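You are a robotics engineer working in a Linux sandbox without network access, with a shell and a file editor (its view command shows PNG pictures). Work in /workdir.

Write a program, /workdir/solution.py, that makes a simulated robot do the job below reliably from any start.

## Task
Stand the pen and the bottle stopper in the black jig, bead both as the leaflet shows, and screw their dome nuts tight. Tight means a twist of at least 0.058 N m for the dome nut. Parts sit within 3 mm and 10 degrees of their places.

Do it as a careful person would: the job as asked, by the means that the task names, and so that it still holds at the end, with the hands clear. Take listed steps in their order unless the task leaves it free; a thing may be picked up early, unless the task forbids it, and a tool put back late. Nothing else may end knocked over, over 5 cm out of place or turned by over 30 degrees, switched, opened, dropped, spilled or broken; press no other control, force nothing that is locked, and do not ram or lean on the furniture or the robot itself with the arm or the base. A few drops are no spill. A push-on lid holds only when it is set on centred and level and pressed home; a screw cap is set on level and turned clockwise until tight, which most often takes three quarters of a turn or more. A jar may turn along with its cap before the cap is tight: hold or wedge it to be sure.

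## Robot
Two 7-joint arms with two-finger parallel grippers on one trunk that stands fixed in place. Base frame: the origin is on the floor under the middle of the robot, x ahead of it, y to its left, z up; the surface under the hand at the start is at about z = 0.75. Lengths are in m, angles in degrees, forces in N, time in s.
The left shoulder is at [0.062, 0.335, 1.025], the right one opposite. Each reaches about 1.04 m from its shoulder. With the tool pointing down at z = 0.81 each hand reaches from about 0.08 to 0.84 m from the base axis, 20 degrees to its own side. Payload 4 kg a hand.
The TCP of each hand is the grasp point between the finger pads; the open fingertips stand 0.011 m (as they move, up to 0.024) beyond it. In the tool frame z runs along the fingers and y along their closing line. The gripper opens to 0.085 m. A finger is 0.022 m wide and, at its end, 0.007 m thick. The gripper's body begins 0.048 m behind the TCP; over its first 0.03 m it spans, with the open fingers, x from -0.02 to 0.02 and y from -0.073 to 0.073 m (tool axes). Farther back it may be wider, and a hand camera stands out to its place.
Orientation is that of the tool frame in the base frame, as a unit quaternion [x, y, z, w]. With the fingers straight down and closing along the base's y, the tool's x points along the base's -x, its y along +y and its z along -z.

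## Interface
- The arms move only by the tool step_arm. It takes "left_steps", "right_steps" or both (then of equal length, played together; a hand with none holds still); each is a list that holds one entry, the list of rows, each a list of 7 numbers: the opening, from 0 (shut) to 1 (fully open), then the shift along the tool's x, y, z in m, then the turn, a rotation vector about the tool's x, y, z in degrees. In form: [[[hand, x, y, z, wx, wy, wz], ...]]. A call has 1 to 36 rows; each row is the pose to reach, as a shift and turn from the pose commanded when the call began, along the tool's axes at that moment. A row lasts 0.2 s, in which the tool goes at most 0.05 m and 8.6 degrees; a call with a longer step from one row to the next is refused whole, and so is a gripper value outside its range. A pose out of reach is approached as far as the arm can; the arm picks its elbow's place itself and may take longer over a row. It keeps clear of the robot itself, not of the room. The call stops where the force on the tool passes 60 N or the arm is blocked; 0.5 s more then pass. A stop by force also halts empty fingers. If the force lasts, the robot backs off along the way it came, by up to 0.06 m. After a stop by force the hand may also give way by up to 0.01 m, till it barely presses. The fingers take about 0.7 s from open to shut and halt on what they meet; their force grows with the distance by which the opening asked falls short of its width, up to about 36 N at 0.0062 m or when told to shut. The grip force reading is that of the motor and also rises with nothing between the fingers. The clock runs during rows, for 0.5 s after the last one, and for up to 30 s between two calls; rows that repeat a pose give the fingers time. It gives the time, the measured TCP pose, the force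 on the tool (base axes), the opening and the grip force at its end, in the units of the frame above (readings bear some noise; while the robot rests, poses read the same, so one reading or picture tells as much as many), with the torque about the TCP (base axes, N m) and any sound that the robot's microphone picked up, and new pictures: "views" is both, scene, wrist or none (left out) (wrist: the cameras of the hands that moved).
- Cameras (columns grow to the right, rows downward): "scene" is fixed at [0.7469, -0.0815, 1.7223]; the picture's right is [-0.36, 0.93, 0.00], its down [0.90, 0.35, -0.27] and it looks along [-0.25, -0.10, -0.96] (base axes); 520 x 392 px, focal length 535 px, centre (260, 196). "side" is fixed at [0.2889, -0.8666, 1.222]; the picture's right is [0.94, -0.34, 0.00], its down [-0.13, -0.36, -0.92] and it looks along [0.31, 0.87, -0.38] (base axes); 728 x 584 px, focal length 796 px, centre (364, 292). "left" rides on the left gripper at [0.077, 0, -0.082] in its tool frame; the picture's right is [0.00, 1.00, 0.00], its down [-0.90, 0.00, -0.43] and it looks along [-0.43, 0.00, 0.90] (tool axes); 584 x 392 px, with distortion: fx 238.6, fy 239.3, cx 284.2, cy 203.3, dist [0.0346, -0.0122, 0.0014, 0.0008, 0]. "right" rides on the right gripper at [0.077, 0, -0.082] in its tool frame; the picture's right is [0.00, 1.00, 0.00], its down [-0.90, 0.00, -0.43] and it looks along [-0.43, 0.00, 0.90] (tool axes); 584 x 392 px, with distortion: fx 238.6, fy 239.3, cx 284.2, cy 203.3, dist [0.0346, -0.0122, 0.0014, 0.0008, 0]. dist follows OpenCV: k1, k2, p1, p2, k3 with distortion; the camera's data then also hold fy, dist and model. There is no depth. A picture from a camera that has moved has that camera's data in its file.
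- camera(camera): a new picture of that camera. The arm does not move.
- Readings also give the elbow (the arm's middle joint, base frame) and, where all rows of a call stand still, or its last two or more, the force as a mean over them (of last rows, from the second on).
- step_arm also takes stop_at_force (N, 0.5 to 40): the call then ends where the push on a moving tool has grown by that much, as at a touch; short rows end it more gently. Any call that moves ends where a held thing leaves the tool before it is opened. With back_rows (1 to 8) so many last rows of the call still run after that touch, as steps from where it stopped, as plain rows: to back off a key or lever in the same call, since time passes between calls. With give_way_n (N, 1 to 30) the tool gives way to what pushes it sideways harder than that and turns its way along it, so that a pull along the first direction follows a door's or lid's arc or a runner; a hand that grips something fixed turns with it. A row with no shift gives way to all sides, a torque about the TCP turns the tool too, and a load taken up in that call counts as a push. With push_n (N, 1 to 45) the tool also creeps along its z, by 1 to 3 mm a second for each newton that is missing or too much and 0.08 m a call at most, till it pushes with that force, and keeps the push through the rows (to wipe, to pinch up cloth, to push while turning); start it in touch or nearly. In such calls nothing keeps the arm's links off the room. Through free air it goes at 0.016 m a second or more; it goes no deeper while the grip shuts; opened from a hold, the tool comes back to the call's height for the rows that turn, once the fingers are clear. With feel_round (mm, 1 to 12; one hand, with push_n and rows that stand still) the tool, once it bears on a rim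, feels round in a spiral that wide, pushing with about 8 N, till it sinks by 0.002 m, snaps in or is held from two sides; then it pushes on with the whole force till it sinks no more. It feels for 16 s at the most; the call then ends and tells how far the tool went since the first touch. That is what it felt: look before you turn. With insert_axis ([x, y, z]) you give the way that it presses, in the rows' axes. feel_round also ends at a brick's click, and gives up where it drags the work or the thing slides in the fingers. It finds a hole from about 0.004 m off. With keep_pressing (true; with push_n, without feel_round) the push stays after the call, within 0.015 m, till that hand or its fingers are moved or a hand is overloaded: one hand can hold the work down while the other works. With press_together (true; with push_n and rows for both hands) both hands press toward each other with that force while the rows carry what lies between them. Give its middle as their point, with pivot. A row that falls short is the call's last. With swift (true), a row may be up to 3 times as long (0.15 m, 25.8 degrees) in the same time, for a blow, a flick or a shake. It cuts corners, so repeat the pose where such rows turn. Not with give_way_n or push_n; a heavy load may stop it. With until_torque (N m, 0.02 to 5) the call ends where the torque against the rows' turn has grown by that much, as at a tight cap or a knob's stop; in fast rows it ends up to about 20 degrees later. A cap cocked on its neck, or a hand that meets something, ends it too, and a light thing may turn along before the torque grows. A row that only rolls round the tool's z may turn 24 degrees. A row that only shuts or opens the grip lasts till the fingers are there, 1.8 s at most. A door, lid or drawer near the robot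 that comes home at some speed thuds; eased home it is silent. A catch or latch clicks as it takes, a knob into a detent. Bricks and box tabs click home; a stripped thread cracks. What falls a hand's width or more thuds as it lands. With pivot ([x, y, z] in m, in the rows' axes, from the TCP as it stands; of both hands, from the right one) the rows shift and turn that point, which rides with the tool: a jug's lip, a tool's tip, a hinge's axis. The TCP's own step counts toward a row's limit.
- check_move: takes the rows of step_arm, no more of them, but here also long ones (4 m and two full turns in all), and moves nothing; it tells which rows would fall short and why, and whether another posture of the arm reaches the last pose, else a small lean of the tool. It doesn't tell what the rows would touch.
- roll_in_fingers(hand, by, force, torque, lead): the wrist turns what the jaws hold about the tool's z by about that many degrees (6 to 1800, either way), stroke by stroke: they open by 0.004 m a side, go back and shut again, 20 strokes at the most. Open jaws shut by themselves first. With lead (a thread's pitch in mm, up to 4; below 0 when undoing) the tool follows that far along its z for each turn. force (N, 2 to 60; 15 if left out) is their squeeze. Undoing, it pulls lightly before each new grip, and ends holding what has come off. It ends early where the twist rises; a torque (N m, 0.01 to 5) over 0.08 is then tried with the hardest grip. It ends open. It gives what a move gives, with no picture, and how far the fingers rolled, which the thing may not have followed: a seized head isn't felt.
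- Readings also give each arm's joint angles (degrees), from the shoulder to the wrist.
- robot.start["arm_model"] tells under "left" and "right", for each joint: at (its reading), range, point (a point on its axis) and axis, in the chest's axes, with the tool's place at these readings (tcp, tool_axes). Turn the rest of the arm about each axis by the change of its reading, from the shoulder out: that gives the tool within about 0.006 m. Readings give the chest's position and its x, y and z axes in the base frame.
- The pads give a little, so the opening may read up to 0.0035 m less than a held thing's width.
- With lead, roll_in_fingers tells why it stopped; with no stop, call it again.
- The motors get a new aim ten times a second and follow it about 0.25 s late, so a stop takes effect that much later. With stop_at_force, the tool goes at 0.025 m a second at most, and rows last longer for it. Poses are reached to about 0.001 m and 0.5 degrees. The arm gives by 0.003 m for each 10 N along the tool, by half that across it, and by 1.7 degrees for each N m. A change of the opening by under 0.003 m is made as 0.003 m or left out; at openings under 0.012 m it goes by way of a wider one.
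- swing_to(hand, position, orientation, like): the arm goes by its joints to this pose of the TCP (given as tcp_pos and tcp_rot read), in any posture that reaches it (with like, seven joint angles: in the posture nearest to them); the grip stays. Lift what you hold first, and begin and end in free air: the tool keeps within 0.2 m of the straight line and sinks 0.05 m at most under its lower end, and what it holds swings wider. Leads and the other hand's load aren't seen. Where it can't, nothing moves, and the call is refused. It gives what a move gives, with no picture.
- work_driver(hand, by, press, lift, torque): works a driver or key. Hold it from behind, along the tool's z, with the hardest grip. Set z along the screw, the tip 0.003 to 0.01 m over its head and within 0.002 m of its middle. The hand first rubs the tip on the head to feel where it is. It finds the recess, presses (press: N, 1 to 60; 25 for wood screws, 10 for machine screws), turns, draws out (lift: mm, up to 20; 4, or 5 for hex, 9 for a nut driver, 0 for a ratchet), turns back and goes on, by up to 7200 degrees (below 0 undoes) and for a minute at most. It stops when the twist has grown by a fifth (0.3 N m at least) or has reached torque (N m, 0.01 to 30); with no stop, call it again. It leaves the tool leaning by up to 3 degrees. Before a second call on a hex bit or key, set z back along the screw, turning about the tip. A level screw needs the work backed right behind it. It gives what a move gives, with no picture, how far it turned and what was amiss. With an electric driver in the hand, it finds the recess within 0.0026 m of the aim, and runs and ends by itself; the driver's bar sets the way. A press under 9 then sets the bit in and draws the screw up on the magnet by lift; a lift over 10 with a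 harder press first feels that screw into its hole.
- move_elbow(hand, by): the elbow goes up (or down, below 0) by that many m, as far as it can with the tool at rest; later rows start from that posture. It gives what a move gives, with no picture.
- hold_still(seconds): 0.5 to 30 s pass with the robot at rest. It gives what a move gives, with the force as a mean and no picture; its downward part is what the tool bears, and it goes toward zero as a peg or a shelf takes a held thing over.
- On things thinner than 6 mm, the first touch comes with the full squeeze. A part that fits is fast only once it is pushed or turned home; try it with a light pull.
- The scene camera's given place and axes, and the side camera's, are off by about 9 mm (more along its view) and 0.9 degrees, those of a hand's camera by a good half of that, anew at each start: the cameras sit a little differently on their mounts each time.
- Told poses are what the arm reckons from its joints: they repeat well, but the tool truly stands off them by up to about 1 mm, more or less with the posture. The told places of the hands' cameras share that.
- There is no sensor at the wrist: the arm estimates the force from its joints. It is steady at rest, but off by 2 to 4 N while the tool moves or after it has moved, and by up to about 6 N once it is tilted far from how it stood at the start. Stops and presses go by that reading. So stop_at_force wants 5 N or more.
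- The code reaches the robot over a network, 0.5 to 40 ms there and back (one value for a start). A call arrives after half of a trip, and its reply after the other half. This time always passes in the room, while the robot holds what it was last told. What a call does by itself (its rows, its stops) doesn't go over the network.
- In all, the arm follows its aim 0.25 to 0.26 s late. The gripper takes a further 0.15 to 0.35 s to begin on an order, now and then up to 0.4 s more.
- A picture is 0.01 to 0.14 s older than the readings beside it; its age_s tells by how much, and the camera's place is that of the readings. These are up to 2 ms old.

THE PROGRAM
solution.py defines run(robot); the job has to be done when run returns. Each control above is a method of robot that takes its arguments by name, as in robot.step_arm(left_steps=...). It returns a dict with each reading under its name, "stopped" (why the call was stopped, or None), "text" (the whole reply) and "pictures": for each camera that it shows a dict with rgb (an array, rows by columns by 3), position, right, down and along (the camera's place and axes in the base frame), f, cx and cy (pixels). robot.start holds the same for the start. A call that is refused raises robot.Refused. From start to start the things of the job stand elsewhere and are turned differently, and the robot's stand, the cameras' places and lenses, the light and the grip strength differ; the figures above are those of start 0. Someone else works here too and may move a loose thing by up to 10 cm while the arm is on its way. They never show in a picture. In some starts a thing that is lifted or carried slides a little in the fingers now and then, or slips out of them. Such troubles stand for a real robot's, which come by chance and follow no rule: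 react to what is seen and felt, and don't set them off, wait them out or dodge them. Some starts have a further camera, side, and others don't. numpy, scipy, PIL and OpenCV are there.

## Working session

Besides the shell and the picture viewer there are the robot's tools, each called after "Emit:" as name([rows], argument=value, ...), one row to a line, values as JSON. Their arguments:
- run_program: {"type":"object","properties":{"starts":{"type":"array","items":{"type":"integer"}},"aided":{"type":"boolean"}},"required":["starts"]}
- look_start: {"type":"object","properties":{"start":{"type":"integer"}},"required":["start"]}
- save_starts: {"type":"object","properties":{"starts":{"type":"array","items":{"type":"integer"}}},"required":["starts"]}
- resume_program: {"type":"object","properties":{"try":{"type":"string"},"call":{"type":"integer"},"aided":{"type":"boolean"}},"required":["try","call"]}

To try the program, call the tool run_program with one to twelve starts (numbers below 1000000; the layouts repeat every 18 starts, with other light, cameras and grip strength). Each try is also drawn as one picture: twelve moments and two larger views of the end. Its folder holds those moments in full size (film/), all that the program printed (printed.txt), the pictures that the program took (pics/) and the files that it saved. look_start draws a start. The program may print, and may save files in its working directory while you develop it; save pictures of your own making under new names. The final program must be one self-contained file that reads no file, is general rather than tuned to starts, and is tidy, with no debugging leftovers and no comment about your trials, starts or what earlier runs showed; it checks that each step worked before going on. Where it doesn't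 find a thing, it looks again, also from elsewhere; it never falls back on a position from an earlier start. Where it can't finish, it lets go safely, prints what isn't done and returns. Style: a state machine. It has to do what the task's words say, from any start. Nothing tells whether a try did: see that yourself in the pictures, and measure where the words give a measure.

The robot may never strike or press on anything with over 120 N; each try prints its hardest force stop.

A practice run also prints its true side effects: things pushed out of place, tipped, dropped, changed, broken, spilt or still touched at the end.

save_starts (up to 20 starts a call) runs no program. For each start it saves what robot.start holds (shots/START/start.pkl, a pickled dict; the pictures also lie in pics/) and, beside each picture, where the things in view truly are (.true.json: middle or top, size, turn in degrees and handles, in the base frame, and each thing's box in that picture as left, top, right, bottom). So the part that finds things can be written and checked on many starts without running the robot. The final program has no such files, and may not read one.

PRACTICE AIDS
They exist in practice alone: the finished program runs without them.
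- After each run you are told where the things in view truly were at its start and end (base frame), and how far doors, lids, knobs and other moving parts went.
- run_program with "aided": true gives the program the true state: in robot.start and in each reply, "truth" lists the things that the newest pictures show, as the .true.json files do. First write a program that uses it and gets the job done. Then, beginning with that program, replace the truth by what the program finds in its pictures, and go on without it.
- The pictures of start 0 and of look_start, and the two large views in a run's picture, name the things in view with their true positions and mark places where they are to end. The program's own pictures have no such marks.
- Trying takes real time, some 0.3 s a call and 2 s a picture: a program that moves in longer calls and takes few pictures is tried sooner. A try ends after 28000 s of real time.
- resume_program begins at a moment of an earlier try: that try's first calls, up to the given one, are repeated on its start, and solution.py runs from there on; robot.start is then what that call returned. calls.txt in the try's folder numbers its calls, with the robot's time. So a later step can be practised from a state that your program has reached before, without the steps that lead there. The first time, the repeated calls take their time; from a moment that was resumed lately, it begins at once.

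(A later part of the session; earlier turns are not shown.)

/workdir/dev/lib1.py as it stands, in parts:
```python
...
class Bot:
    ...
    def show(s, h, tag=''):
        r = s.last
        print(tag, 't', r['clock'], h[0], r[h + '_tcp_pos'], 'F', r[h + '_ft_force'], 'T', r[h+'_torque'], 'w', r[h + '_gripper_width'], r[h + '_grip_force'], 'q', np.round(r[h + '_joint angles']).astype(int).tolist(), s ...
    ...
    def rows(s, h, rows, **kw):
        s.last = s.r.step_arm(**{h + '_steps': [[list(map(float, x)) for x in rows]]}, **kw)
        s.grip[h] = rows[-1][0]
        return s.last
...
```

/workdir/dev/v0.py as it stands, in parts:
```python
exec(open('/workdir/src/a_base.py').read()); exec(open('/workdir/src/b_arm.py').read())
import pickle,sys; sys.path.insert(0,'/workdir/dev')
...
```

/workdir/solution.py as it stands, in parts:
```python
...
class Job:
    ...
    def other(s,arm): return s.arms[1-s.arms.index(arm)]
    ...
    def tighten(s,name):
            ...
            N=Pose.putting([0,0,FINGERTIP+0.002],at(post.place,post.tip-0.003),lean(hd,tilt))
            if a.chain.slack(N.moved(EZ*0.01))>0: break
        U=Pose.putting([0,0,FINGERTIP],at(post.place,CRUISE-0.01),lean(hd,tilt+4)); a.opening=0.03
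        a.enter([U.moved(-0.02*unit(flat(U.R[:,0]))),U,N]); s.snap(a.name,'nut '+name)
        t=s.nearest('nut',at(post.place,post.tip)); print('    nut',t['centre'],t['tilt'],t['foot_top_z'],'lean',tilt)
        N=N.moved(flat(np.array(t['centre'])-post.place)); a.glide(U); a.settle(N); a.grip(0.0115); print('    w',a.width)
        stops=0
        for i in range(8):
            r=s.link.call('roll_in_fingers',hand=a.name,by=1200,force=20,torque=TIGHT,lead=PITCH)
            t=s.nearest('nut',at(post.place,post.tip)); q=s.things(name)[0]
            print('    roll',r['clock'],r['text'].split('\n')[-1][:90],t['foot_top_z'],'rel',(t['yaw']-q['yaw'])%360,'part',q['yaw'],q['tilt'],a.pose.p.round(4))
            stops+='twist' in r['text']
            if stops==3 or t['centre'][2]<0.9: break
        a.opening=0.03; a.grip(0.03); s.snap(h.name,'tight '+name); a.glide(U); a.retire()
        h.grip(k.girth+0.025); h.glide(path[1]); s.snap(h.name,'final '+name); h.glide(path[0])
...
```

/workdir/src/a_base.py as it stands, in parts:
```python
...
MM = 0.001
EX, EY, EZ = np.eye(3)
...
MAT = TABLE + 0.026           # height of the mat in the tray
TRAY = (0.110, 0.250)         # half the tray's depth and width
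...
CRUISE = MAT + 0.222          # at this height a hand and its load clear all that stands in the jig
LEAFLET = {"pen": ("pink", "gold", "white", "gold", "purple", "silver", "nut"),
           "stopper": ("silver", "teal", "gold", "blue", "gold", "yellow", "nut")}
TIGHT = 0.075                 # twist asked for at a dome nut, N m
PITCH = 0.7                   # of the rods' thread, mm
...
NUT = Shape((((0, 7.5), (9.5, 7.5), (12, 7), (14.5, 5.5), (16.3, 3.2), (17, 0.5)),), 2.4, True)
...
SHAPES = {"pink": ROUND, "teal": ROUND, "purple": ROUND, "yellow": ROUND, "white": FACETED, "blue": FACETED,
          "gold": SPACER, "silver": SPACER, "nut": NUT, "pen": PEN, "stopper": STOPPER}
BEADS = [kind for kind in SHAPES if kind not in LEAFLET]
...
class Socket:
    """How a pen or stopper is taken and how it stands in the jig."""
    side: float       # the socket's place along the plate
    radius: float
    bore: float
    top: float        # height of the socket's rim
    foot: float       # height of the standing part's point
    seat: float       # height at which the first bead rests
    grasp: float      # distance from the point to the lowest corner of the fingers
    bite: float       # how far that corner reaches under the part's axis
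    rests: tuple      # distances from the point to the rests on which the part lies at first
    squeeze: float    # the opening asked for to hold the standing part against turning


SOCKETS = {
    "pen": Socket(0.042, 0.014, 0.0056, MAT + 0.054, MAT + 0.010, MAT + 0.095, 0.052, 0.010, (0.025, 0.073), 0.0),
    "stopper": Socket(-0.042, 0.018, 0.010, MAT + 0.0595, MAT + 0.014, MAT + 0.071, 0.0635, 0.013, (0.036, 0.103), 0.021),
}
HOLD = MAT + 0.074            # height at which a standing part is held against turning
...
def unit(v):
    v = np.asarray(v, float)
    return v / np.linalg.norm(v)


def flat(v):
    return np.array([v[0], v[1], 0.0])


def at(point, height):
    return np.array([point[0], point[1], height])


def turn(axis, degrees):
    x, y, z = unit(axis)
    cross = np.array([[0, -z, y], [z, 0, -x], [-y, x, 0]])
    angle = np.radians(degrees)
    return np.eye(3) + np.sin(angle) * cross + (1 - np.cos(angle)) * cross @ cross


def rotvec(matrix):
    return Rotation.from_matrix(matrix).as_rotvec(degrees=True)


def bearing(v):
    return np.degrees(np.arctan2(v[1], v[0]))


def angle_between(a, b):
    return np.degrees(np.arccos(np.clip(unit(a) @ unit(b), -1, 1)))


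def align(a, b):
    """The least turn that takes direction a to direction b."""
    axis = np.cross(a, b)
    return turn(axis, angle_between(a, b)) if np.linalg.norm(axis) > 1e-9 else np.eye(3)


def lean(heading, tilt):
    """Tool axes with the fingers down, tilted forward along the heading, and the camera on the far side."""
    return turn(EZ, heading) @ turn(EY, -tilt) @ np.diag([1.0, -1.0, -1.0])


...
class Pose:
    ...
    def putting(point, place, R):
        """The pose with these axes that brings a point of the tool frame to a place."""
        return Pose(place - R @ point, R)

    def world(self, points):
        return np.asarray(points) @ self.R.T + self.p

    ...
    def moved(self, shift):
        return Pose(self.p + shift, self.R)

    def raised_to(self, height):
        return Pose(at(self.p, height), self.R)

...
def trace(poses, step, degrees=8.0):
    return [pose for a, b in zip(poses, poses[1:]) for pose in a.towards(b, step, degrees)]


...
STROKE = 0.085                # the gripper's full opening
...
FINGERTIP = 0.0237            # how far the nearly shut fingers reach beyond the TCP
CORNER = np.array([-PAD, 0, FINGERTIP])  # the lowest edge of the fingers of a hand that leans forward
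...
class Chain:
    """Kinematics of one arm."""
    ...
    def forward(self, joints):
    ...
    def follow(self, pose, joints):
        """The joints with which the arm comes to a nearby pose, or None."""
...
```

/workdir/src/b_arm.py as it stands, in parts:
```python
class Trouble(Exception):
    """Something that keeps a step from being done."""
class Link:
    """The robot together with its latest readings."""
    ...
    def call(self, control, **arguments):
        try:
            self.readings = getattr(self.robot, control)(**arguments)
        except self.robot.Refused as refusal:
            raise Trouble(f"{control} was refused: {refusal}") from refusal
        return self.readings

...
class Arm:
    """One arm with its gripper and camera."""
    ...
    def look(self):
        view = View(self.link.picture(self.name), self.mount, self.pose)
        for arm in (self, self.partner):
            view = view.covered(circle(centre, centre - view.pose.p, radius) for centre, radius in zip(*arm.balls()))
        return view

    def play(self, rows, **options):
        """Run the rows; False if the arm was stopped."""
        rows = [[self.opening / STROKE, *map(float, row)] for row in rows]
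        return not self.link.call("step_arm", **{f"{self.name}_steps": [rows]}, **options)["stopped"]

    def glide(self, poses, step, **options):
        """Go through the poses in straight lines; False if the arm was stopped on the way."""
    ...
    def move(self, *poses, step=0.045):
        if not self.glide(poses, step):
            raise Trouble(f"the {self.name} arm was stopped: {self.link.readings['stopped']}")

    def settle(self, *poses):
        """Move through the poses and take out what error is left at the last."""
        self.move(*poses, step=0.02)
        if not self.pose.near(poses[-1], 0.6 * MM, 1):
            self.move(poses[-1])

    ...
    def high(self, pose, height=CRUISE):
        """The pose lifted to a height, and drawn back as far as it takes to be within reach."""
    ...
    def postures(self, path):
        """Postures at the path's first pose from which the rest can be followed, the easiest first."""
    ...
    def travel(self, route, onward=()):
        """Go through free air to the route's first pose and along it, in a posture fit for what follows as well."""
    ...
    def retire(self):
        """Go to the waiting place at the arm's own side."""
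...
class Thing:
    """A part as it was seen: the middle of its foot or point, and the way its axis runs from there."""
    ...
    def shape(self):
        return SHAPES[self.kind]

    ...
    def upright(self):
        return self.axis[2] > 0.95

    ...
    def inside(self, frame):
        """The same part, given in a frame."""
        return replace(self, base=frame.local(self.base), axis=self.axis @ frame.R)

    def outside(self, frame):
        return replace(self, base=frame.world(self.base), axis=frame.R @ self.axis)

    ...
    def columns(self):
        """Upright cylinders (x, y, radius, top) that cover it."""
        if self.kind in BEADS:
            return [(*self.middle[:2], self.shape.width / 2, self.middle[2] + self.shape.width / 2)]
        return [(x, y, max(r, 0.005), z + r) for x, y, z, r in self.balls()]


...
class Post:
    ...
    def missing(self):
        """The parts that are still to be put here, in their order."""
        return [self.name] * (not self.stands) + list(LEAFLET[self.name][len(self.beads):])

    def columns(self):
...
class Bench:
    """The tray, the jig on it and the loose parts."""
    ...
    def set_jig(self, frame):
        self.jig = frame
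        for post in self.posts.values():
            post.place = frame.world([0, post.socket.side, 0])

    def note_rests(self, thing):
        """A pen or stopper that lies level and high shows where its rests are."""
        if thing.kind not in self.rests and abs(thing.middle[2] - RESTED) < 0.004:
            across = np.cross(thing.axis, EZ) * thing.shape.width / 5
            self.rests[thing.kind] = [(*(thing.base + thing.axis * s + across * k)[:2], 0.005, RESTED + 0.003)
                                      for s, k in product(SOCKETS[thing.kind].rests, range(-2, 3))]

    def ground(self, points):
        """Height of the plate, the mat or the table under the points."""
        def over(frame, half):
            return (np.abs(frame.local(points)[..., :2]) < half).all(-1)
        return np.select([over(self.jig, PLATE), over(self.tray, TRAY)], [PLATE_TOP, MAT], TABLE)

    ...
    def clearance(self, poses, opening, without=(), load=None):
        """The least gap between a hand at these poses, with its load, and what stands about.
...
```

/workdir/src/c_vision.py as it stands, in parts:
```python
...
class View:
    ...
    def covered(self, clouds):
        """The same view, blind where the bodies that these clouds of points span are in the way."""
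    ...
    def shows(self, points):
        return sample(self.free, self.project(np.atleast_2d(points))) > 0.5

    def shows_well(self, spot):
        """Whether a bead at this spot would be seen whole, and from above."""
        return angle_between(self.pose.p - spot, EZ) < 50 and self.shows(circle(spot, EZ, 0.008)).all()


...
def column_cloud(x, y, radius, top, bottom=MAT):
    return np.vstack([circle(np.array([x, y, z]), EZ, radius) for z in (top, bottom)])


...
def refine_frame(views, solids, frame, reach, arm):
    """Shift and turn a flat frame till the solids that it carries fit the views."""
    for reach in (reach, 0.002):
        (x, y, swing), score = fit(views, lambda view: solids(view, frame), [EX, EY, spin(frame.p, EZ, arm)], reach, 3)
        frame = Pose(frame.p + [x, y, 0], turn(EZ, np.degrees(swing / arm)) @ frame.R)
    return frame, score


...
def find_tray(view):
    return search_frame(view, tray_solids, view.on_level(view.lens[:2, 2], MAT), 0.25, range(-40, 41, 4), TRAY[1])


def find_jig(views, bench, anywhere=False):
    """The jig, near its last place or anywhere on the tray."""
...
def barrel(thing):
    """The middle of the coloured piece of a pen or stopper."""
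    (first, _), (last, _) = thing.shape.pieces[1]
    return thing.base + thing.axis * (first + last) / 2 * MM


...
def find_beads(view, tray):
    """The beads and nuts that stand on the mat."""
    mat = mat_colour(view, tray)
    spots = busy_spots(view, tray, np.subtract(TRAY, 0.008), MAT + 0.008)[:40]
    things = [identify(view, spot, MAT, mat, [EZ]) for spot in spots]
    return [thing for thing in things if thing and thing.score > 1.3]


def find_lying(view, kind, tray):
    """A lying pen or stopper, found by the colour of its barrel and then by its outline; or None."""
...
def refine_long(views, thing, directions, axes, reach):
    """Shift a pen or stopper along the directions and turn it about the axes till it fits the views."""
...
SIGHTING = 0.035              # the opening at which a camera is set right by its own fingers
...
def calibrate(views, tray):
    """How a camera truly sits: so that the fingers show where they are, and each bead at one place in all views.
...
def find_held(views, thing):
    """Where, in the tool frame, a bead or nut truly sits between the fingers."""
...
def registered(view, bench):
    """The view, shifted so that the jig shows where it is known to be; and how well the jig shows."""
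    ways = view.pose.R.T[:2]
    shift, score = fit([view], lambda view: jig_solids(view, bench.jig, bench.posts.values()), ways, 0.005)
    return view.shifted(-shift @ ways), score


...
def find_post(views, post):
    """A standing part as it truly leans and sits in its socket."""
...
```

```bash
cd /workdir && python - <<'E'
p='src/a_base.py'; s=open(p).read()
s=s.replace('''    axis = np.cross(a, b)
    return turn(axis, angle_between(a, b)) if np.linalg.norm(axis) > 1e-9 else np.eye(3)
''','''    return turn(np.cross(a, b + np.array([1e-9, 2e-9, 4e-9])), angle_between(a, b))
''')
open(p,'w').write(s)
E
cat > src/d_job.py <<'E'


# ---------------------------------------------------------------- planning


def either_way(*angles):
    return (0, *(sign * angle for angle in angles for sign in (1, -1)))


def opening_for(kind):
    return SHAPES[kind].width + (0.014 if kind in BEADS else 0.020)


def ranked(options):
    """Of options (cost, gap, item) the items that touch nothing, the cheapest and least crowded first."""
    options = [(cost + 20 * max(0.015 - gap, 0), item) for cost, gap, item in options if gap > 0.5 * MM]
    return [item for _, item in sorted(options, key=lambda option: option[0])]


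def first_way(arm, options, purpose):
    """Of options (cost, gap, path) the best path that the arm can follow."""
    for path in ranked(options):
        if arm.postures(path):
            return path
    raise Trouble(f"the {arm.name} arm has no way to {purpose}")


def standing(held, place, heading):
    """The pose with this heading in which a held part stands upright at a place."""
    R = align(held.axis, EZ)
    return Pose.putting(held.base, place, turn(EZ, heading - 90 - bearing(R[:, 1])) @ R)


def upended(pose, held):
    """The pose, turned about the part's foot as little as it takes to bring the part upright."""
    return Pose.putting(held.base, pose.world(held.base), align(pose.R @ held.axis, EZ) @ pose.R)


def sights(pose, up, back, aside=0.035):
    """Two poses, above, behind and to either side of a pose, from which the camera judges depth."""
    middle = pose.moved(EZ * up - unit(np.cross(EZ, pose.R[:, 1])) * back)
    return [middle.moved(unit(flat(pose.R[:, 1])) * shift) for shift in (aside, -aside)]


def overlooking(arm, place, height, heading=0):
    """A pose at that height from which the hand's camera has a place before it."""
    back = turn(EZ, heading) @ EX * (0.04 + 0.15 * (height - MAT))
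    return arm.high(Pose(at(place, height) - back, lean(heading, 20)), height)


@dataclass
class Grasp:
    """How an arm takes a part: the pose, and the part as it then sits in the tool frame."""
    arm: Arm
    pose: Pose
    held: Thing

    @property
    def thing(self):
        return self.held.outside(self.pose)

    @property
    def opening(self):
        return opening_for(self.held.kind)

    @property
    def path(self):
        lifted = self.pose.moved(EZ * 0.022)
        return [self.arm.high(self.pose), lifted, self.pose, lifted, self.arm.high(self.pose)]


def grasp_poses(arm, thing, ground):
    """Poses, each with a cost, at which the fingers can close on a part."""
    if thing.upright:
        for tilt, swerve in product((20, 27), either_way(15, 30, 50, 70, 90)):
            heading = arm.heading(thing.base) + swerve
            corner = thing.base - turn(EZ, heading) @ EX * 0.005 + EZ * 0.0012
            yield 0.02 * (tilt - 20) + 0.001 * abs(swerve), Pose.putting(CORNER, corner, lean(heading, tilt))
        return
    socket = SOCKETS[thing.kind]
    spot = thing.base + thing.axis * socket.grasp
    for tilt, roll in product((45, 50, 55), either_way(3, 6, 10, 15)):
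        rolled = turn(thing.axis, roll)
        bite = min(socket.bite, spot[2] - ground - 0.0012 - opening_for(thing.kind) / 2 * abs(np.sin(np.radians(roll))))
        R = rolled @ lean(bearing(-thing.axis), tilt)
        yield 0.004 * (tilt - 45) + 0.01 * abs(roll), Pose.putting(CORNER, spot - rolled @ EZ * bite, R)


def stand_ways(bench, arm, held, post):
    """Paths: high over the socket, just over it, and as deep into it as the fingers may go."""
    socket = post.socket
    for swerve in either_way(20, 40, 60):
        over = standing(held, at(post.place, socket.top), arm.heading(post.place) + 180 - 10 * arm.chain.side + swerve)
        fingers = over.world([CORNER, CORNER * (-1, 1, 1)])[:, 2].min()
        deep = over.moved(-EZ * min(socket.top - socket.foot + 0.001, fingers - socket.top - 0.0015))
        away = deep.moved(-deep.R[:, 2] * 0.06)
        gap = bench.clearance(trace([over, deep, away], 0.02), opening_for(held.kind), [post])
        yield 0.002 * abs(swerve), gap, [arm.high(over, CRUISE + 0.03), over.moved(EZ * 0.010), deep, away]


def thread_ways(bench, arm, held, post):
    """Paths: high over the rod, two sights of it, the bead on its tip, and the bead on its seat."""
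    for swerve in either_way(10, 20, 30, 45):
        over = standing(held, at(post.place, post.tip), arm.heading(post.place) + swerve)
        seat = over.moved(EZ * (post.seat - post.tip))
        path = [*sights(over, 0.012, 0.022), over, seat]
        gap = bench.clearance(trace(path, 0.02), opening_for(held.kind), [post])
        yield 0.002 * abs(swerve), gap, [arm.high(path[0]), *path]


def watch_ways(bench, arm, post, across):
    """Paths to a place from which the camera looks, from the side, at a part that is brought to its socket."""
    facing = across * np.sign(across @ (post.place - arm.chain.shoulder))
    for swerve, distance, tilt in product(either_way(15, 30), (0.12, 0.14, 0.16), (80, 70)):
        heading = bearing(facing) + swerve
        pose = Pose(at(post.place, MAT + 0.134) - turn(EZ, heading) @ EX * distance, lean(heading, tilt))
        path = [arm.high(pose), pose]
        yield 0.003 * abs(swerve) + 3 * distance - 0.003 * tilt, bench.clearance(trace(path, 0.03), STROKE), path


def hold_ways(bench, arm, post):
    """Paths: high, behind the standing part, and with the fingers round it just above the socket."""
    for heading, tilt in product(either_way(10, 20, 30, 40), (80, 75)):
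        hold = Pose.putting([0, 0, 0.012], at(post.place, HOLD), lean(heading, tilt))
        behind = hold.moved(-hold.R[:, 2] * 0.05)
        gap = bench.clearance([behind, hold], opening_for(post.name) + 0.005, [post])
        cost = 0.002 * abs(heading - arm.heading(post.place)) + 0.02 * (80 - tilt)
        yield cost, gap + 0.003, [arm.high(behind, CRUISE + 0.01), behind, hold]


def turn_ways(arm, post):
    """Paths: high, two sights of the nut, over it, and with the fingers round it as upright as reach allows."""
    heading = arm.heading(post.place)
    for tilt in np.arange(0, 10, 0.5):
        grip = Pose.putting([0, 0, FINGERTIP + 0.002], at(post.place, post.tip - 0.003), lean(heading, tilt))
        over = Pose.putting([0, 0, FINGERTIP], at(post.place, post.tip + 0.022), lean(heading, tilt + 12))
        path = [*sights(over, 0, 0.012), over, grip.moved(EZ * 0.008), grip]
        yield tilt, np.inf, [arm.high(path[0]), *path]


# ---------------------------------------------------------------- the job


class State(Enum):
    ORIENT = "orient"
    SURVEY = "survey"
    CHOOSE = "choose"
    LOCATE = "locate"
    PICK = "pick"
    STAND = "stand"
    THREAD = "thread"
    TIGHTEN = "tighten"
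    RECOVER = "recover"
    FINISH = "finish"
    DONE = "done"


class Job:
    """The state machine: each state is a method that returns the next state, or raises Trouble."""

    PATIENCE = 7              # troubles at one step before it is given up

    def __init__(self, robot):
        self.link, self.bench = Link(robot), Bench()
        self.arms = [Arm(self.link, self.bench, name) for name in ("left", "right")]
        self.arms[0].partner, self.arms[1].partner = self.arms[::-1]
        self.post = None      # the post that is worked on
        self.grasp = None     # the grasp that is planned or made
        self.loaded = False
        self.looks = 0        # looks at a part that has not stayed in its place
        self.troubles = Counter()

    def run(self, state=State.ORIENT):
        while state is not State.DONE:
            state = self.advance(state)

    def advance(self, state):
        try:
            return getattr(self, state.value)()
        except Trouble as trouble:
            print(f"{state.value}: {trouble}")
            self.troubles[self.step(self.post)] += 1
            return State.FINISH if self.troubles[self.step(self.post)] > self.PATIENCE + 2 else State.RECOVER

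    @staticmethod
    def step(post):
        return post and (post.name, len(post.missing))

    @property
    def attempt(self):
        return self.troubles[self.step(self.post)]

    # ------------------------------------------------------------ looking

    def look_from(self, arm, pose):
        arm.partner.retire()
        arm.travel([arm.high(pose), pose])
        return arm.look()

    def orient(self):
        """Find the tray, and learn how the hands' cameras truly sit."""
        bench = self.bench
        for arm in self.arms:
            arm.grip(SIGHTING)
            arm.retire()
        for x, y in product((0.62, 0.45), either_way(0.25)):
            arm = self.arms[y < 0]
            tray, score = find_tray(self.look_from(arm, overlooking(arm, [x, y], CRUISE + 0.10)))
            if score > 1.1:
                break
        else:
            raise Trouble("the tray is not to be seen")
        for arm in (arm, arm.partner):
            side = arm.chain.side
            views = [self.look_from(arm, overlooking(arm, tray.world([0, 0.05 * side, 0]), CRUISE + 0.02))]
            for swerve, shift in ((-30, 0.19), (30, 0.13)):
                place = tray.world([0, shift * side, 0])
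                views.append(self.look_from(arm, overlooking(arm, place, MAT + 0.125, arm.heading(place) + swerve)))
            arm.mount, agreeing = calibrate(views, tray)
            if agreeing < 4:
                raise Trouble(f"the {arm.name} camera's views disagree")
            tray, _ = refine_frame(views[:1], tray_solids, tray, 0.02, TRAY[1])
        bench.tray = tray
        return State.SURVEY

    def track_jig(self, views, anywhere=False):
        """Check that the jig is where it was; it stands loose."""
        frame, score = find_jig(views, self.bench) if self.bench.jig else (None, 0)
        if anywhere and score < 1.4:
            frame, score = find_jig(views, self.bench, anywhere)
        if score < 1.0:
            raise Trouble("the jig is not to be seen")
        self.bench.set_jig(frame)

    def note_beads(self, view):
        """Replace what is known of the beads in sight by what the view shows."""
        bench = self.bench
        others = bench.columns([thing for thing in bench.loose if thing.kind in BEADS])
        view = view.covered(column_cloud(*column) for column in others)
        seen = find_beads(view, bench.tray)
        bench.loose = [thing for thing in bench.loose if thing.kind in LEAFLET or not (
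            view.shows_well(thing.middle) or any(np.linalg.norm(thing.middle - new.middle) < 0.01 for new in seen))] + seen

    def survey(self):
        """Look over the tray with both hands, at each attempt from elsewhere."""
        bench, views = self.bench, []
        x, y, swerve = ((0, 0.10, 0), (0.03, 0.18, 30), (-0.05, 0.03, -20), (-0.04, 0.2, -20))[self.attempt % 4]
        for arm in sorted(self.arms, key=lambda arm: arm.waiting):
            side = arm.chain.side
            views.append(self.look_from(arm, overlooking(arm, bench.tray.world([x, y * side, 0]), CRUISE, -swerve * side)))
        self.track_jig(views, anywhere=True)
        bench.loose = []
        for post in bench.posts.values():
            if not post.stands:
                found = filter(None, (find_lying(view, post.name, bench.tray) for view in views))
                bench.loose += sorted((thing for thing in found if thing.score > 1.0), key=lambda thing: -thing.score)[:1]
        for thing in bench.loose:
            bench.note_rests(thing)
        for view in views:
            self.note_beads(view)
        return State.CHOOSE

    # ------------------------------------------------------------ taking a part

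    def choose(self):
        """Go on with the leaflet's next step."""
        posts = [post for post in self.bench.posts.values()
                 if not post.tight and self.troubles[self.step(post)] < self.PATIENCE]
        if not posts:
            return State.FINISH
        self.post = max(posts, key=lambda post: len(post.missing) or np.inf)
        if not self.post.missing:
            return State.TIGHTEN
        kind = self.post.missing[0]
        things = [thing for thing in self.bench.loose if thing.kind == kind]
        if not things:
            raise Trouble(f"no {kind} is to be seen")
        self.grasp = self.plan_grasp(things, self.arms)
        return State.LOCATE

    def ways(self, grasp):
        """The ways in which a held part may be put in its place."""
        ways = stand_ways if grasp.held.kind in LEAFLET else thread_ways
        return ways(self.bench, grasp.arm, grasp.held, self.post)

    def plan_grasp(self, things, arms):
        """The best grasp of one of these parts that leads on to its place."""
        options = []
        for thing, arm in product(things, arms):
            errand = np.linalg.norm(flat(thing.base - arm.chain.shoulder)) + 0.3 * np.linalg.norm(flat(thing.base - self.post.place))
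            for cost, pose in grasp_poses(arm, thing, self.bench.ground(thing.middle)):
                grasp = Grasp(arm, pose, thing.inside(pose))
                if min(map(arm.chain.slack, grasp.path)) > 0:
                    gap = self.bench.clearance(trace(grasp.path[:3], 0.02), grasp.opening, [thing])
                    options.append((cost + errand + 0.05 * arm.waiting, gap + 0.004 * (thing.kind in LEAFLET), grasp))
        grasps = ranked(options)
        for in_one_posture, grasp in product((True, False), grasps):
            if grasp.arm.postures(grasp.path):
                for path in ranked(self.ways(grasp)):
                    if grasp.arm.postures(grasp.path * in_one_posture + path):
                        return replace(grasp, onward=path * in_one_posture)
        raise Trouble(f"there is no way to take the {things[0].kind}")

    def locate(self):
        """Look at the part from close by, and see that it is still where it was."""
        bench, grasp, arm, former = self.bench, self.grasp, self.grasp.arm, self.grasp.thing
        arm.partner.retire()
        arm.opening = grasp.opening
        if former.kind in BEADS:
            hover = sights(grasp.pose, 0.035, 0.025, 0)[0]
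            arm.travel([arm.high(hover), hover], grasp.path[1:] + grasp.onward)
            self.note_beads(arm.look())
            things = [thing for thing in bench.loose if thing.kind == former.kind]
        else:
            first, second = (arm.high(pose, 0) for pose in sights(grasp.pose, 0.07, 0.02, 0.025))
            arm.travel([arm.high(first), first], [second] + grasp.path[1:] + grasp.onward)
            views = [arm.look()]
            arm.move(second)
            views.append(arm.look())
            thing = refine_long(views, former, [EX, EY, EZ], [EZ, unit(np.cross(former.axis, EZ))], 0.006)
            things = [thing] * (thing.score > 1.2)
            bench.loose = [other for other in bench.loose if other.kind != former.kind] + things
        things = [thing for thing in things if np.linalg.norm(thing.middle - former.middle) < 0.006]
        if not things:
            self.looks += 1
            if self.looks % 3 == 0:
                raise Trouble(f"the {former.kind} isn't where it was")
            return State.CHOOSE if any(thing.kind == former.kind for thing in bench.loose) else State.SURVEY
        self.grasp = self.plan_grasp(things, [arm])
        return State.PICK if self.grasp.pose.near(grasp.pose, 0.02, 16) else State.LOCATE

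    def check_load(self):
        arm, held = self.grasp.arm, self.grasp.held
        if not -0.0045 < arm.width - held.shape.width < 0.002:
            self.loaded = arm.width > 0.003
            raise Trouble(f"the fingers don't hold the {held.kind}")

    def pick(self):
        grasp, arm = self.grasp, self.grasp.arm
        arm.settle(grasp.path[1])
        arm.feel(grasp.pose)
        if arm.pose.p[2] - grasp.pose.p[2] > 0.002:
            raise Trouble(f"something is in the way of the fingers at the {grasp.held.kind}")
        arm.grip(0)
        self.loaded = True
        self.check_load()
        self.bench.loose = [thing for thing in self.bench.loose if np.linalg.norm(thing.middle - grasp.thing.middle) > MM]
        arm.move(grasp.path[1], step=0.01)
        return State.THREAD if grasp.held.kind in BEADS else State.STAND

    def release(self):
        self.grasp.arm.grip(self.grasp.opening - 0.003)
        self.loaded = False

    # ------------------------------------------------------------ standing the pen and the stopper

    def stand(self):
        """Stand the held part in its socket while the other hand watches from the side."""
        bench, post, grasp, arm = self.bench, self.post, self.grasp, self.grasp.arm
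        watcher = arm.partner
        path = first_way(arm, self.ways(grasp), "the socket")
        arm.travel(path[:1], path[1:])
        self.check_load()
        watcher.opening = STROKE
        watcher.travel(first_way(watcher, watch_ways(bench, watcher, post, path[1].R[:, 1]), "watch the socket"))
        over = path[1].moved(EZ * 0.008)
        for _ in range(4):
            arm.settle(over)
            self.check_load()
            view, score = registered(watcher.look(), bench)
            if score < 0.8:
                raise Trouble("the jig is not to be seen")
            hand, hanging = arm.pose, grasp.held.outside(arm.pose)
            seen = refine_long([view], hanging, hand.R.T[::2], [hand.R[:, 1]], 0.012)
            if seen.score < 1.0:
                raise Trouble(f"the {post.name} is not to be seen in the fingers")
            grasp.held = seen.inside(hand)
            over = upended(hand, grasp.held)
            over = over.moved(at(post.place, post.socket.top + 0.008) - over.world(grasp.held.base))
            if np.linalg.norm(flat(seen.base - post.place)) < 0.0015 and angle_between(seen.axis, EZ) < 3:
                break
        arm.settle(over)
        try:
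            self.insert(arm, post, grasp.held)
        except Trouble:
            arm.glide([arm.pose.raised_to(over.p[2])], 0.004, stop_at_force=10)
            raise
        self.release()
        post.stands = True
        arm.move(arm.pose.moved(-arm.pose.R[:, 2] * 0.06))
        part = find_post([registered(watcher.look(), bench)[0]], post)
        watcher.retire()
        if part.score < 1.0:
            post.stands = False
            raise Trouble(f"the {post.name} doesn't stand")
        return State.CHOOSE

    @staticmethod
    def insert(arm, post, held):
        """Lower a part into its socket, as deep as the fingers may go, and feel it past any catch."""
        socket, start = post.socket, arm.pose
        fingers = start.world([CORNER, CORNER * (-1, 1, 1)])[:, 2].min()
        way = min(start.world(held.base)[2] - socket.foot + 0.001, fingers - socket.top - 0.0015)
        if arm.feel(start.moved(-EZ * way), 12):
            for _ in range(4):
                before = arm.pose.p[2]
                arm.play([np.zeros(6)] * 3, push_n=10, feel_round=2, insert_axis=(-EZ @ arm.pose.R).tolist())
                if before - arm.pose.p[2] < 0.0007:
                    break
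        if start.p[2] - arm.pose.p[2] < way - 0.005:
            raise Trouble(f"the {post.name} doesn't go into its socket")

    # ------------------------------------------------------------ beading

    def sight_post(self, arm, path):
        """Look at the post from the path's two sights; gives the views and the place of the rod's tip."""
        arm.travel(path[:2], path[2:])
        views = [arm.look()]
        arm.move(path[2], step=0.025)
        views.append(arm.look())
        self.track_jig(views)
        part = find_post(views, self.post)
        if part.score < 1.2:
            raise Trouble(f"the {self.post.name} is not to be seen in its socket")
        return views, at(part.base + part.axis * part.shape.length, self.post.tip)

    def thread(self):
        """Put the held bead or nut on the rod."""
        post, grasp, arm, kind = self.post, self.grasp, self.grasp.arm, self.grasp.held.kind
        views, tip = self.sight_post(arm, first_way(arm, self.ways(grasp), "the rod"))
        self.check_load()
        seen = find_held(views, grasp.held)
        held = grasp.held.moved(seen.middle - grasp.held.middle)
        over = Pose.putting(held.base, tip, arm.pose.R)
        least, most = (0.0015, 0.0055) if kind == "nut" else (0.004, 0.007)
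        for miss in [np.zeros(3), *(turn(EZ, angle) @ unit(flat(over.R[:, 0])) * 0.0028 for angle in (0, 180, 60, 240, 120, 300))]:
            arm.settle(over.moved(miss + EZ * 0.005))
            touched = arm.feel(over.moved(miss - EZ * most))
            self.check_load()
            if over.p[2] - arm.pose.p[2] > least and (touched or kind != "nut"):
                break
            arm.move(arm.pose.raised_to(over.p[2] + 0.005))
        else:
            raise Trouble(f"the {kind} doesn't go on the rod")
        if kind == "nut":
            self.start_nut(arm, held)
        else:
            self.lower_bead(arm, post, held)
        self.release()
        post.beads.append(kind)
        arm.move(arm.pose.raised_to(over.p[2] + 0.025))
        return State.CHOOSE

    @staticmethod
    def start_nut(arm, held):
        """Give the nut a little of a turn, so that the thread holds it."""
        pose = arm.pose.moved(-EZ * 0.0005)
        arm.move(*(Pose.putting(held.base, pose.world(held.base), turn(EZ, -angle) @ pose.R) for angle in range(6, 49, 6)))

    @staticmethod
    def lower_bead(arm, post, held):
        """Slide the bead down the rod till it is felt to rest on the one below."""
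        foot, point = arm.pose.world(held.base), at(post.place, post.socket.foot)
        seat = arm.pose.moved((point - foot) * (foot[2] - post.seat) / (foot[2] - point[2]))
        if seat.p[2] + 0.004 < arm.pose.p[2] and not arm.glide([seat.moved(EZ * 0.003)], 0.005, stop_at_force=8):
            return
        if not arm.feel(seat.moved(-EZ * 0.005)):
            raise Trouble(f"the {held.kind} finds nothing to rest on")

    # ------------------------------------------------------------ tightening

    def tighten(self):
        """Hold the standing part with one hand and roll its nut tight with the other."""
        bench, post = self.bench, self.post
        turner = min(self.arms, key=lambda arm: np.linalg.norm(flat(post.place - arm.chain.shoulder)))
        holder = turner.partner
        turner.retire()
        above, behind, hold = first_way(holder, hold_ways(bench, holder, post), f"hold the {post.name}")
        holder.opening = opening_for(post.name) + 0.005
        holder.travel([above, behind], [hold])
        if registered(holder.look(), bench)[1] < 0.8:
            raise Trouble("the jig is not to be seen")
        try:
            holder.move(hold.moved(-hold.R[:, 2] * 0.02))
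            holder.feel(hold)
            if abs(holder.grip(post.socket.squeeze) - SHAPES[post.name].width) > 0.005:
                raise Trouble(f"the fingers don't hold the {post.name}")
            self.roll_nut(turner, post)
        finally:
            holder.grip(opening_for(post.name) + 0.005)
            holder.move(behind)
        holder.look()
        post.tight = True
        return State.CHOOSE

    def roll_nut(self, arm, post):
        path = first_way(arm, turn_ways(arm, post), "the nut")
        arm.opening = opening_for("nut")
        _, tip = self.sight_post(arm, path)
        over, near, grip = (pose.moved(flat(tip - post.place)) for pose in path[3:])
        try:
            arm.settle(over, near, grip)
            if abs(arm.grip(NUT.width - 0.0035) - NUT.width) > 0.002:
                raise Trouble("the fingers don't hold the nut")
            stops = 0
            for _ in range(8):
                stops += "twist" in self.link.call("roll_in_fingers", hand=arm.name, by=1200, force=20,
                                                   torque=TIGHT, lead=PITCH)["text"]
                if stops == 3:
                    return
            raise Trouble("the nut doesn't get tight")
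        finally:
            arm.grip(opening_for("nut"))
            arm.move(near, over)
            arm.retire()

    # ------------------------------------------------------------ setbacks and the end

    def put_back(self):
        """Set what is held down where it was taken."""
        grasp, arm = self.grasp, self.grasp.arm
        if not arm.pose.near(grasp.pose, 0.03, 5):
            arm.travel(grasp.path[:2], [grasp.pose])
        arm.feel(grasp.pose)
        self.release()

    def recover(self):
        """Come clear of the work, and start over with empty hands and a fresh look."""
        if self.loaded:
            self.grasp.arm.partner.retire()
            self.loaded = self.grasp.arm.width > 0.003
        if self.loaded:
            self.put_back()
        return State.SURVEY if self.bench.tray else State.ORIENT

    def finish(self):
        for clear in [self.put_back] * self.loaded + [arm.retire for arm in self.arms]:
            try:
                clear()
            except Trouble as trouble:
                print(f"finish: {trouble}")
        for post in self.bench.posts.values():
            if post.tight:
                print(f"The {post.name} is beaded and its nut is tight.")
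            else:
                print(f"Not done at the {post.name}: {', '.join(post.missing + ['tightening'])}.")
        return State.DONE


def run(robot):
    Job(robot).run()
E
python - <<'E'
p='/workdir/src/d_job.py'; s=open(p).read()
s=s.replace('''    held: Thing

    @property
    def thing''','''    held: Thing
    onward: list = field(default_factory=list)  # poses that the arm is to follow next without a change of posture

    @property
    def thing''')
open(p,'w').write(s)
E
cat > dev/wrap.py <<'E'


# ================= development wrapper
import pickle, time, sys, os
np.set_printoptions(suppress=True, linewidth=200)
def mm(v, n=1): return (np.asarray(v, float) * 1000).round(n).tolist()
class Spy:
    def __init__(s, robot):
        s.r = robot; s.start = robot.start; s.Refused = robot.Refused; s.n = 0; s.truth = robot.start.get('truth') or []; s.calls = []; s.views = []; s.state = ''; s.job = None; s.marks = []
    def __getattr__(s, c):
        def f(**a):
            s.n += 1
            try: r = getattr(s.r, c)(**a)
            except s.Refused as e: print('   ! refused', s.n, c, str(e)[:100]); raise
            if r.get('truth'): s.truth = r['truth']
            s.calls.append((s.n, s.state, c, a, {k: v for k, v in r.items() if k not in ('pictures', 'arm_model')}))
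            x = ' | '.join(l for l in r['text'].split('\n') if l and not l.startswith(('clock', 'left_', 'right_', 'chest', 'left joints', 'right joints')))
            if c != 'camera' and x and 'changed by as much' not in x: print('   !', s.n, r.get('clock'), x[:170])
            if c == 'camera':
                j = s.job; arm = [m for m in j.arms if m.name == a['camera']]; p = dict(r['pictures'][a['camera']])
                p['rgb'] = cv2.imencode('.png', p['rgb'])[1]
                s.views.append(dict(n=s.n, state=s.state, cam=a['camera'], pic=p, truth=r.get('truth'), mount=arm and (arm[0].mount.p, arm[0].mount.R), snap=snap(j),
                                    read={k: v for k, v in j.link.readings.items() if k not in ('pictures', 'arm_model', 'truth')}))
            return r
        return f
    def near(s, kind, p):
        c = [t for t in s.truth if kind in t['name'].split()]
        return min(c, key=lambda t: np.linalg.norm(np.array(t['centre']) - p), default=None)
    def err(s, th):
        t = s.near(th.kind, th.middle)
        return '' if t is None else f"err {mm(th.middle - t['centre'])} tilt {t['tilt']}"
def plain(o):
    if isinstance(o, Arm): return ('#Arm', o.name)
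    if isinstance(o, (Pose, Thing, Post, Bench, Grasp)): return ('#' + type(o).__name__, {k: plain(v) for k, v in o.__dict__.items()})
    if isinstance(o, dict): return {k: plain(v) for k, v in o.items()}
    if isinstance(o, list): return [plain(v) for v in o]
    return o
def unplain(o, job):
    if isinstance(o, tuple) and o and isinstance(o[0], str) and o[0][0] == '#':
        if o[0] == '#Arm': return [a for a in job.arms if a.name == o[1]][0]
        c = globals()[o[0][1:]]; x = Bench() if c is Bench else object.__new__(c); x.__dict__.update({k: unplain(v, job) for k, v in o[1].items()}); return x
    if isinstance(o, dict): return {k: unplain(v, job) for k, v in o.items()}
    if isinstance(o, list): return [unplain(v, job) for v in o]
    return o
def snap(j):
    return dict(bench=plain(j.bench), post=j.post and j.post.name, arms=[(plain(a.mount), a.opening) for a in j.arms],
                rest={k: plain(v) for k, v in j.__dict__.items() if k not in ('link', 'bench', 'arms', 'post', 'troubles')}, troubles=dict(j.troubles))
def restore(j, d):
    j.bench.__dict__.update(unplain(d['bench'], j).__dict__); j.post = j.bench.posts.get(d['post']); j.troubles = Counter(d['troubles'])
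    for a, (m, o) in zip(j.arms, d['arms']): a.mount, a.opening = unplain(m, j), o
    j.__dict__.update({k: unplain(v, j) for k, v in d['rest'].items()})
NOTES = []
def watch(name, show):
    f = globals()[name]
    def g(*a, **k):
        r = f(*a, **k)
        try:
            x = show(r, *a, **k)
            if x: NOTES.append(x)
        except Exception as e: NOTES.append(f'{name}?{e!r}')
        return r
    globals()[name] = g
def run(robot):
    spy = Spy(robot); job = spy.job = Job(spy); state = State.ORIENT
    watch('find_tray', lambda r, v: f'tray {mm(r[0].p[:2],0)} {bearing(r[0].R[:,0]):.1f} s{r[1]:.1f}')
    watch('calibrate', lambda r, *a: f'cal {mm(r[0].p)} {rotvec(r[0].R).round(2).tolist()} n{r[1]}')
    watch('find_jig', lambda r, v, b, *a: f'jig {mm((r[0].p - (b.jig.p if b.jig else 0))[:2])} {bearing(r[0].R[:,0]):.1f} s{r[1]:.1f}')
    watch('registered', lambda r, v, b: f'reg {mm(r[0].told.p - v.told.p)} s{r[1]:.1f}')
    watch('find_post', lambda r, v, p: f'post tip {mm((r.base + r.axis * r.shape.length - p.place)[:2])} z {(r.base[2] - p.socket.foot) * 1000:.1f} s{r.score:.1f} {spy.err(r)}')
    watch('find_held', lambda r, v, t: f'held {mm(r.middle - t.middle)} t{angle_between(r.axis, t.axis):.0f} s{r.score:.1f} {spy.err(r.outside(v[-1].hand))}')
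    watch('refine_long', lambda r, v, t, *a: spy.state != 'survey' and f'long {mm(barrel(r) - barrel(t))} t{angle_between(r.axis, t.axis):.1f} s{r.score:.1f} {spy.err(r)}')
    feel = Arm.feel
    def felt(arm, pose, force=6):
        r = feel(arm, pose, force); NOTES.append(f'feel {"T" if r else "-"}{(arm.pose.p[2] - pose.p[2]) * 1000:.1f}'); return r
    Arm.feel = felt
    base = 0
    if RESUME:
        m = [m for m in pickle.load(open(f'/workdir/runs/{RESUME[0]}/log.pkl', 'rb'))['marks'] if m[0] == RESUME[1]][-1]
        restore(job, m[2]); state = State(m[1]); spy.n = base = m[0]
    def save(): pickle.dump(dict(views=spy.views, calls=spy.calls, marks=spy.marks), open('log.pkl', 'wb'))
    try:
        while state is not State.DONE:
            spy.state = state.value; n = spy.n; t = time.process_time(); spy.marks.append((n, state.value, snap(job)))
            new = job.advance(state); x = ''
            if state is State.SURVEY: x = ' '.join(f"{t.kind[:4]}{'' if t.upright else '~'}:{t.score:.1f}" + (f"({np.linalg.norm(t.middle - spy.near(t.kind, t.middle)['centre']) * 1000:.0f})" if spy.near(t.kind, t.middle) else '') for t in job.bench.loose)
            if state is State.CHOOSE and new is State.LOCATE: x = f'== {job.post.name} {job.grasp.held.kind} {job.grasp.arm.name} {mm(job.grasp.thing.middle, 0)}'
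            if state is State.LOCATE and new is State.PICK: x = f's{job.grasp.held.score:.1f} {spy.err(job.grasp.thing)}'
            if state is State.PICK: x = f'w {job.grasp.arm.width}'
            print(n, round(job.link.readings['clock']), state.value, x, ' | '.join(NOTES), f'({time.process_time() - t:.0f}s)'); NOTES.clear(); sys.stdout.flush()
            state = new
            if STOP(job, state): break
    finally:
        save()
RESUME = None
STOP = lambda job, state: False
E
cat > dev/build.sh <<'E'
#!/bin/bash
# build.sh final | dev [extra python lines]
cd /workdir
cat src/a_base.py src/b_arm.py src/c_vision.py src/d_job.py > solution.py
if [ "$1" = dev ]; then cat dev/wrap.py >> solution.py; shift; for l in "$@"; do echo "$l" >> solution.py; done; fi
python -m py_compile solution.py && wc -l solution.py
E
chmod +x dev/build.sh; dev/build.sh dev "STOP = lambda job, state: state is State.CHOOSE and sum(len(p.beads) for p in job.bench.posts.values()) >= 2 or sum(job.troubles.values()) > 1"
```

```text
1744 solution.py
```

```bash
cd /workdir && cat > dev/plan.py <<'E'
import pickle,json,sys,time
for f in ('a_base','b_arm','c_vision','d_job'): exec(open(f'/workdir/src/{f}.py').read())
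class Refused(Exception): pass
class Mock:
    Refused=Refused
    def __init__(s,n):
        s.start=pickle.load(open(f'/workdir/shots/{n}/start.pkl','rb')); s.t=0; s.n=0; s.swings=0; s.minm=99
        s.ch={h:Chain(s.start,h) for h in('left','right')}; s.q={h:np.array(s.start[h+'_joint angles'],float) for h in s.ch}; s.w={h:0.085 for h in s.ch}
    def read(s,**k):
        s.n+=1; r=dict(stopped=None,text='',clock=round(s.t,1))
        for h in s.ch:
            P=s.ch[h].forward(s.q[h])[0]
            r.update({h+'_tcp_pos':P.p,h+'_tcp_rot':Rotation.from_matrix(P.R).as_quat(),h+'_joint angles':s.q[h],h+'_gripper_width':s.w[h]})
        return r
    def step_arm(s,left_steps=None,right_steps=None,**o):
        h='left' if left_steps else 'right'; rows=(left_steps or right_steps)[0]; assert len(rows)<=36
        P=s.ch[h].forward(s.q[h])[0]; last=P
        for r in rows:
            Q=Pose(P.world(r[1:4]),P.R@Rotation.from_rotvec(r[4:],degrees=True).as_matrix())
            assert Q.near(last,0.05,8.6); s.t+=0.2; last=Q
            q=s.ch[h].follow(Q,s.q[h]); assert q is not None,'reach'
            m=np.minimum(q-s.ch[h].limits[:,0],s.ch[h].limits[:,1]-q).min(); s.minm=min(s.minm,m); assert m>0,('limit',q); s.q[h]=q
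        s.t+=0.5; s.w[h]=rows[-1][0]*0.085; return s.read()
    def swing_to(s,hand,position,orientation,like): s.t+=3.4; s.q[hand]=np.array(like); s.swings+=1; return s.read()
OFF={0:(0,0),1:(0,.1),3:(.1,0),4:(.05,-.05),5:(.05,0),6:(.05,.05),8:(.1,.1),9:(0,-.05),12:(0,.15),17:(.1,.15)}
BE=[('silver',.522,-.205),('pink',.57,-.205),('yellow',.618,-.205),('nut',.666,-.205),('gold',.547,-.26),('gold',.595,-.26),('gold',.643,-.26),('teal',.522,.065),('silver',.57,.065),('blue',.618,.065),('gold',.666,.065),('nut',.547,.12),('white',.595,.12),('purple',.643,.12)]
def setup(n):
    m=Mock(n); j=Job(m); b=j.bench; d=np.array([*OFF[n],0]); b.tray=Pose(d+[.592,-.07,0],np.eye(3)); b.set_jig(Pose(d+[.595,-.07,0],np.eye(3)))
    b.loose=[Thing('pen',d+[.676,.015,.794],-EY),Thing('stopper',d+[.512,-.012,.794],-EY)]
    for t in b.loose: b.note_rests(t)
    b.loose+=[Thing(k,d+[x,y,MAT]) for k,x,y in BE]
    return m,j
def dry(n,verbose):
    m,j=setup(n); b=j.bench; out=[]; t0=time.time()
    for a in j.arms: a.opening=0.035; a.retire()
    j.look_from=lambda arm,pose:(arm.partner.retire(),arm.travel([arm.high(pose),pose]))
    for x,y in product((0.62,0.45),either_way(0.25)): a=j.arms[y<0]; j.look_from(a,overlooking(a,[x,y],CRUISE+0.10))
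    for a in j.arms:
        s=a.chain.side; j.look_from(a,overlooking(a,b.tray.world([0,0.05*s,0]),CRUISE+0.02))
        for sw,sh in ((-30,0.19),(30,0.13)): p=b.tray.world([0,sh*s,0]); j.look_from(a,overlooking(a,p,MAT+0.125,a.heading(p)+sw))
        for x,y,sw in ((0,0.10,0),(0.03,0.18,30),(-0.05,0.03,-20),(-0.04,0.2,-20)): j.look_from(a,overlooking(a,b.tray.world([x,y*s,0]),CRUISE,-sw*s))
    sw0=m.swings
    while (st:=j.choose()) is not State.FINISH:
        p=j.post
        if st is State.TIGHTEN:
            t=min(j.arms,key=lambda a:np.linalg.norm(flat(p.place-a.chain.shoulder))); h=t.partner; t.retire()
            w=first_way(h,hold_ways(b,h,p),'hold'); h.opening=opening_for(p.name)+.005; h.travel(w[:2],w[2:]); h.move(w[2])
            u=first_way(t,turn_ways(t,p),'nut'); t.opening=opening_for('nut'); t.travel(u[:2],u[2:]); t.move(*u[2:]); t.move(u[4],u[3]); t.retire(); h.move(w[1]); p.tight=True
            out.append(f"T {t.name[0]} lean {angle_between(u[-1].R[:,2],-EZ):.1f} hold {bearing(w[2].R[:,2]):.0f}"); continue
        g=j.grasp; a=g.arm; a.partner.retire(); a.opening=g.opening; k=g.held.kind
        th=[t for t in b.loose if np.linalg.norm(t.middle-g.thing.middle)<MM][0]; gap=b.clearance(trace(g.path[:3],0.02),g.opening,[th])
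        S=sights(g.pose,0.035,0.025,0)[:1] if k in BEADS else [a.high(x,0) for x in sights(g.pose,0.07,0.02,0.025)]
        a.travel([a.high(S[0]),S[0]],S[1:]+g.path[1:]+g.onward); a.move(*S[1:],*g.path[1:4]); b.loose.remove(th)
        w=first_way(a,j.ways(g),'put')
        if k in BEADS: a.travel(w[:2],w[2:]); a.move(*w[2:]); p.beads.append(k); a.move(w[3].moved(EZ*0.025))
        else:
            lg=b.clearance(trace([g.path[3],g.path[4],w[0]],0.02)[2:],0.02,load=g.held)
            a.travel(w[:1],w[1:]); o=a.partner; o.opening=STROKE; ww=first_way(o,watch_ways(b,o,p,w[1].R[:,1]),'watch'); o.travel(ww); a.move(*w[1:3]); og=a.gap([a.pose]); a.move(w[3]); p.stands=True; o.retire()
            out.append(f"{k} {a.name[0]} roll {np.degrees(np.arcsin(g.pose.R[2,1])):.0f} tilt {angle_between(g.pose.R[:,2],-EZ):.0f} gap {gap*1000:.0f} hd {bearing(w[1].R[:,2]):.0f} one {len(g.onward)>0} loadgap {lg*1000:.0f} watch {bearing(ww[1].R[:,2]):.0f} {np.linalg.norm(flat(ww[1].p-p.place)):.2f} og {og*1000:.0f}")
        if verbose: print(k,a.name,round(gap,3),m.swings,round(m.t))
    print(n,'t',round(m.t),'swings',sw0,m.swings-sw0,'margin',round(m.minm),f'{time.time()-t0:.0f}s\n   ','\n    '.join(out[:2]),out[2:])
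if __name__=='__main__':
  for n in map(int,sys.argv[1:]):
    try: dry(n,len(sys.argv)==2)
    except Exception as e: import traceback; print(n,traceback.format_exc()[-700:])
E
(python dev/plan.py 0 1 3 4 5 > /tmp/p1.txt 2>&1 &  python dev/plan.py 17 8 6 9 12 > /tmp/p2.txt 2>&1; wait); cat /tmp/p1.txt /tmp/p2.txt
```

```text
0 t 380 swings 9 26 margin 8 11s
    pen r roll 3 tilt 45 gap 4 hd 40 one True loadgap 36 watch -65 0.12 og 5
    stopper r roll 10 tilt 46 gap 12 hd 33 one True loadgap 62 watch -57 0.12 og 7 ['T r lean 0.0 hold -30', 'T r lean 0.0 hold -20']
1 t 393 swings 12 28 margin 9 11s
    pen r roll 3 tilt 45 gap 4 hd 47 one True loadgap 36 watch -58 0.12 og 5
    stopper r roll 6 tilt 45 gap 7 hd 41 one True loadgap 60 watch -64 0.12 og 7 ['T l lean 0.0 hold 20', 'T r lean 0.0 hold -20']
3 t 387 swings 8 27 margin 7 10s
    pen r roll 3 tilt 45 gap 4 hd 36 one True loadgap 39 watch -54 0.12 og 5
    stopper r roll 10 tilt 46 gap 12 hd 29 one True loadgap 62 watch -61 0.12 og 7 ['T r lean 4.5 hold -30', 'T r lean 0.0 hold -20']
4 t 372 swings 8 23 margin 7 13s
    pen r roll 3 tilt 45 gap 4 hd 34 one True loadgap 36 watch -56 0.12 og 5
    stopper r roll 10 tilt 46 gap 12 hd 27 one True loadgap 62 watch -63 0.12 og 7 ['T r lean 0.0 hold -40', 'T r lean 0.0 hold -20']
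5 t 391 swings 10 27 margin 11 12s
    pen r roll 3 tilt 45 gap 4 hd 38 one True loadgap 36 watch -52 0.12 og 5
    stopper r roll 10 tilt 46 gap 12 hd 31 one True loadgap 62 watch -59 0.12 og 7 ['T r lean 0.0 hold -30', 'T r lean 0.0 hold -20']
17 t 394 swings 10 31 margin 9 10s
    pen r roll 6 tilt 45 gap 3 hd 46 one True loadgap 50 watch -44 0.12 og 5
    stopper r roll 10 tilt 46 gap 12 hd 40 one True loadgap 62 watch -50 0.12 og 7 ['T l lean 0.0 hold 20', 'T l lean 2.5 hold 30']
8 t 389 swings 10 27 margin 8 10s
    pen r roll 3 tilt 45 gap 4 hd 43 one True loadgap 44 watch -47 0.12 og 5
    stopper r roll 10 tilt 46 gap 12 hd 37 one True loadgap 62 watch -53 0.12 og 7 ['T l lean 1.5 hold 20', 'T r lean 4.5 hold -20']
6 t 385 swings 12 24 margin 10 10s
    pen r roll 3 tilt 45 gap 4 hd 41 one True loadgap 36 watch -49 0.12 og 5
    stopper r roll 10 tilt 46 gap 12 hd 35 one True loadgap 62 watch -55 0.12 og 7 ['T l lean 0.0 hold 20', 'T r lean 0.0 hold -20']
9 t 371 swings 9 23 margin 7 13s
    pen r roll 3 tilt 45 gap 4 hd 36 one True loadgap 36 watch -54 0.12 og 5
    stopper r roll 10 tilt 46 gap 12 hd 28 one True loadgap 62 watch -62 0.12 og 7 ['T r lean 0.0 hold -40', 'T r lean 0.0 hold -20']
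12 t 382 swings 12 25 margin 9 16s
    pen r roll 3 tilt 45 gap 4 hd 51 one True loadgap 36 watch -54 0.12 og 5
    stopper r roll 6 tilt 45 gap 7 hd 45 one True loadgap 60 watch -60 0.12 og 7 ['T l lean 0.0 hold 20', 'T l lean 0.0 hold 30']
```

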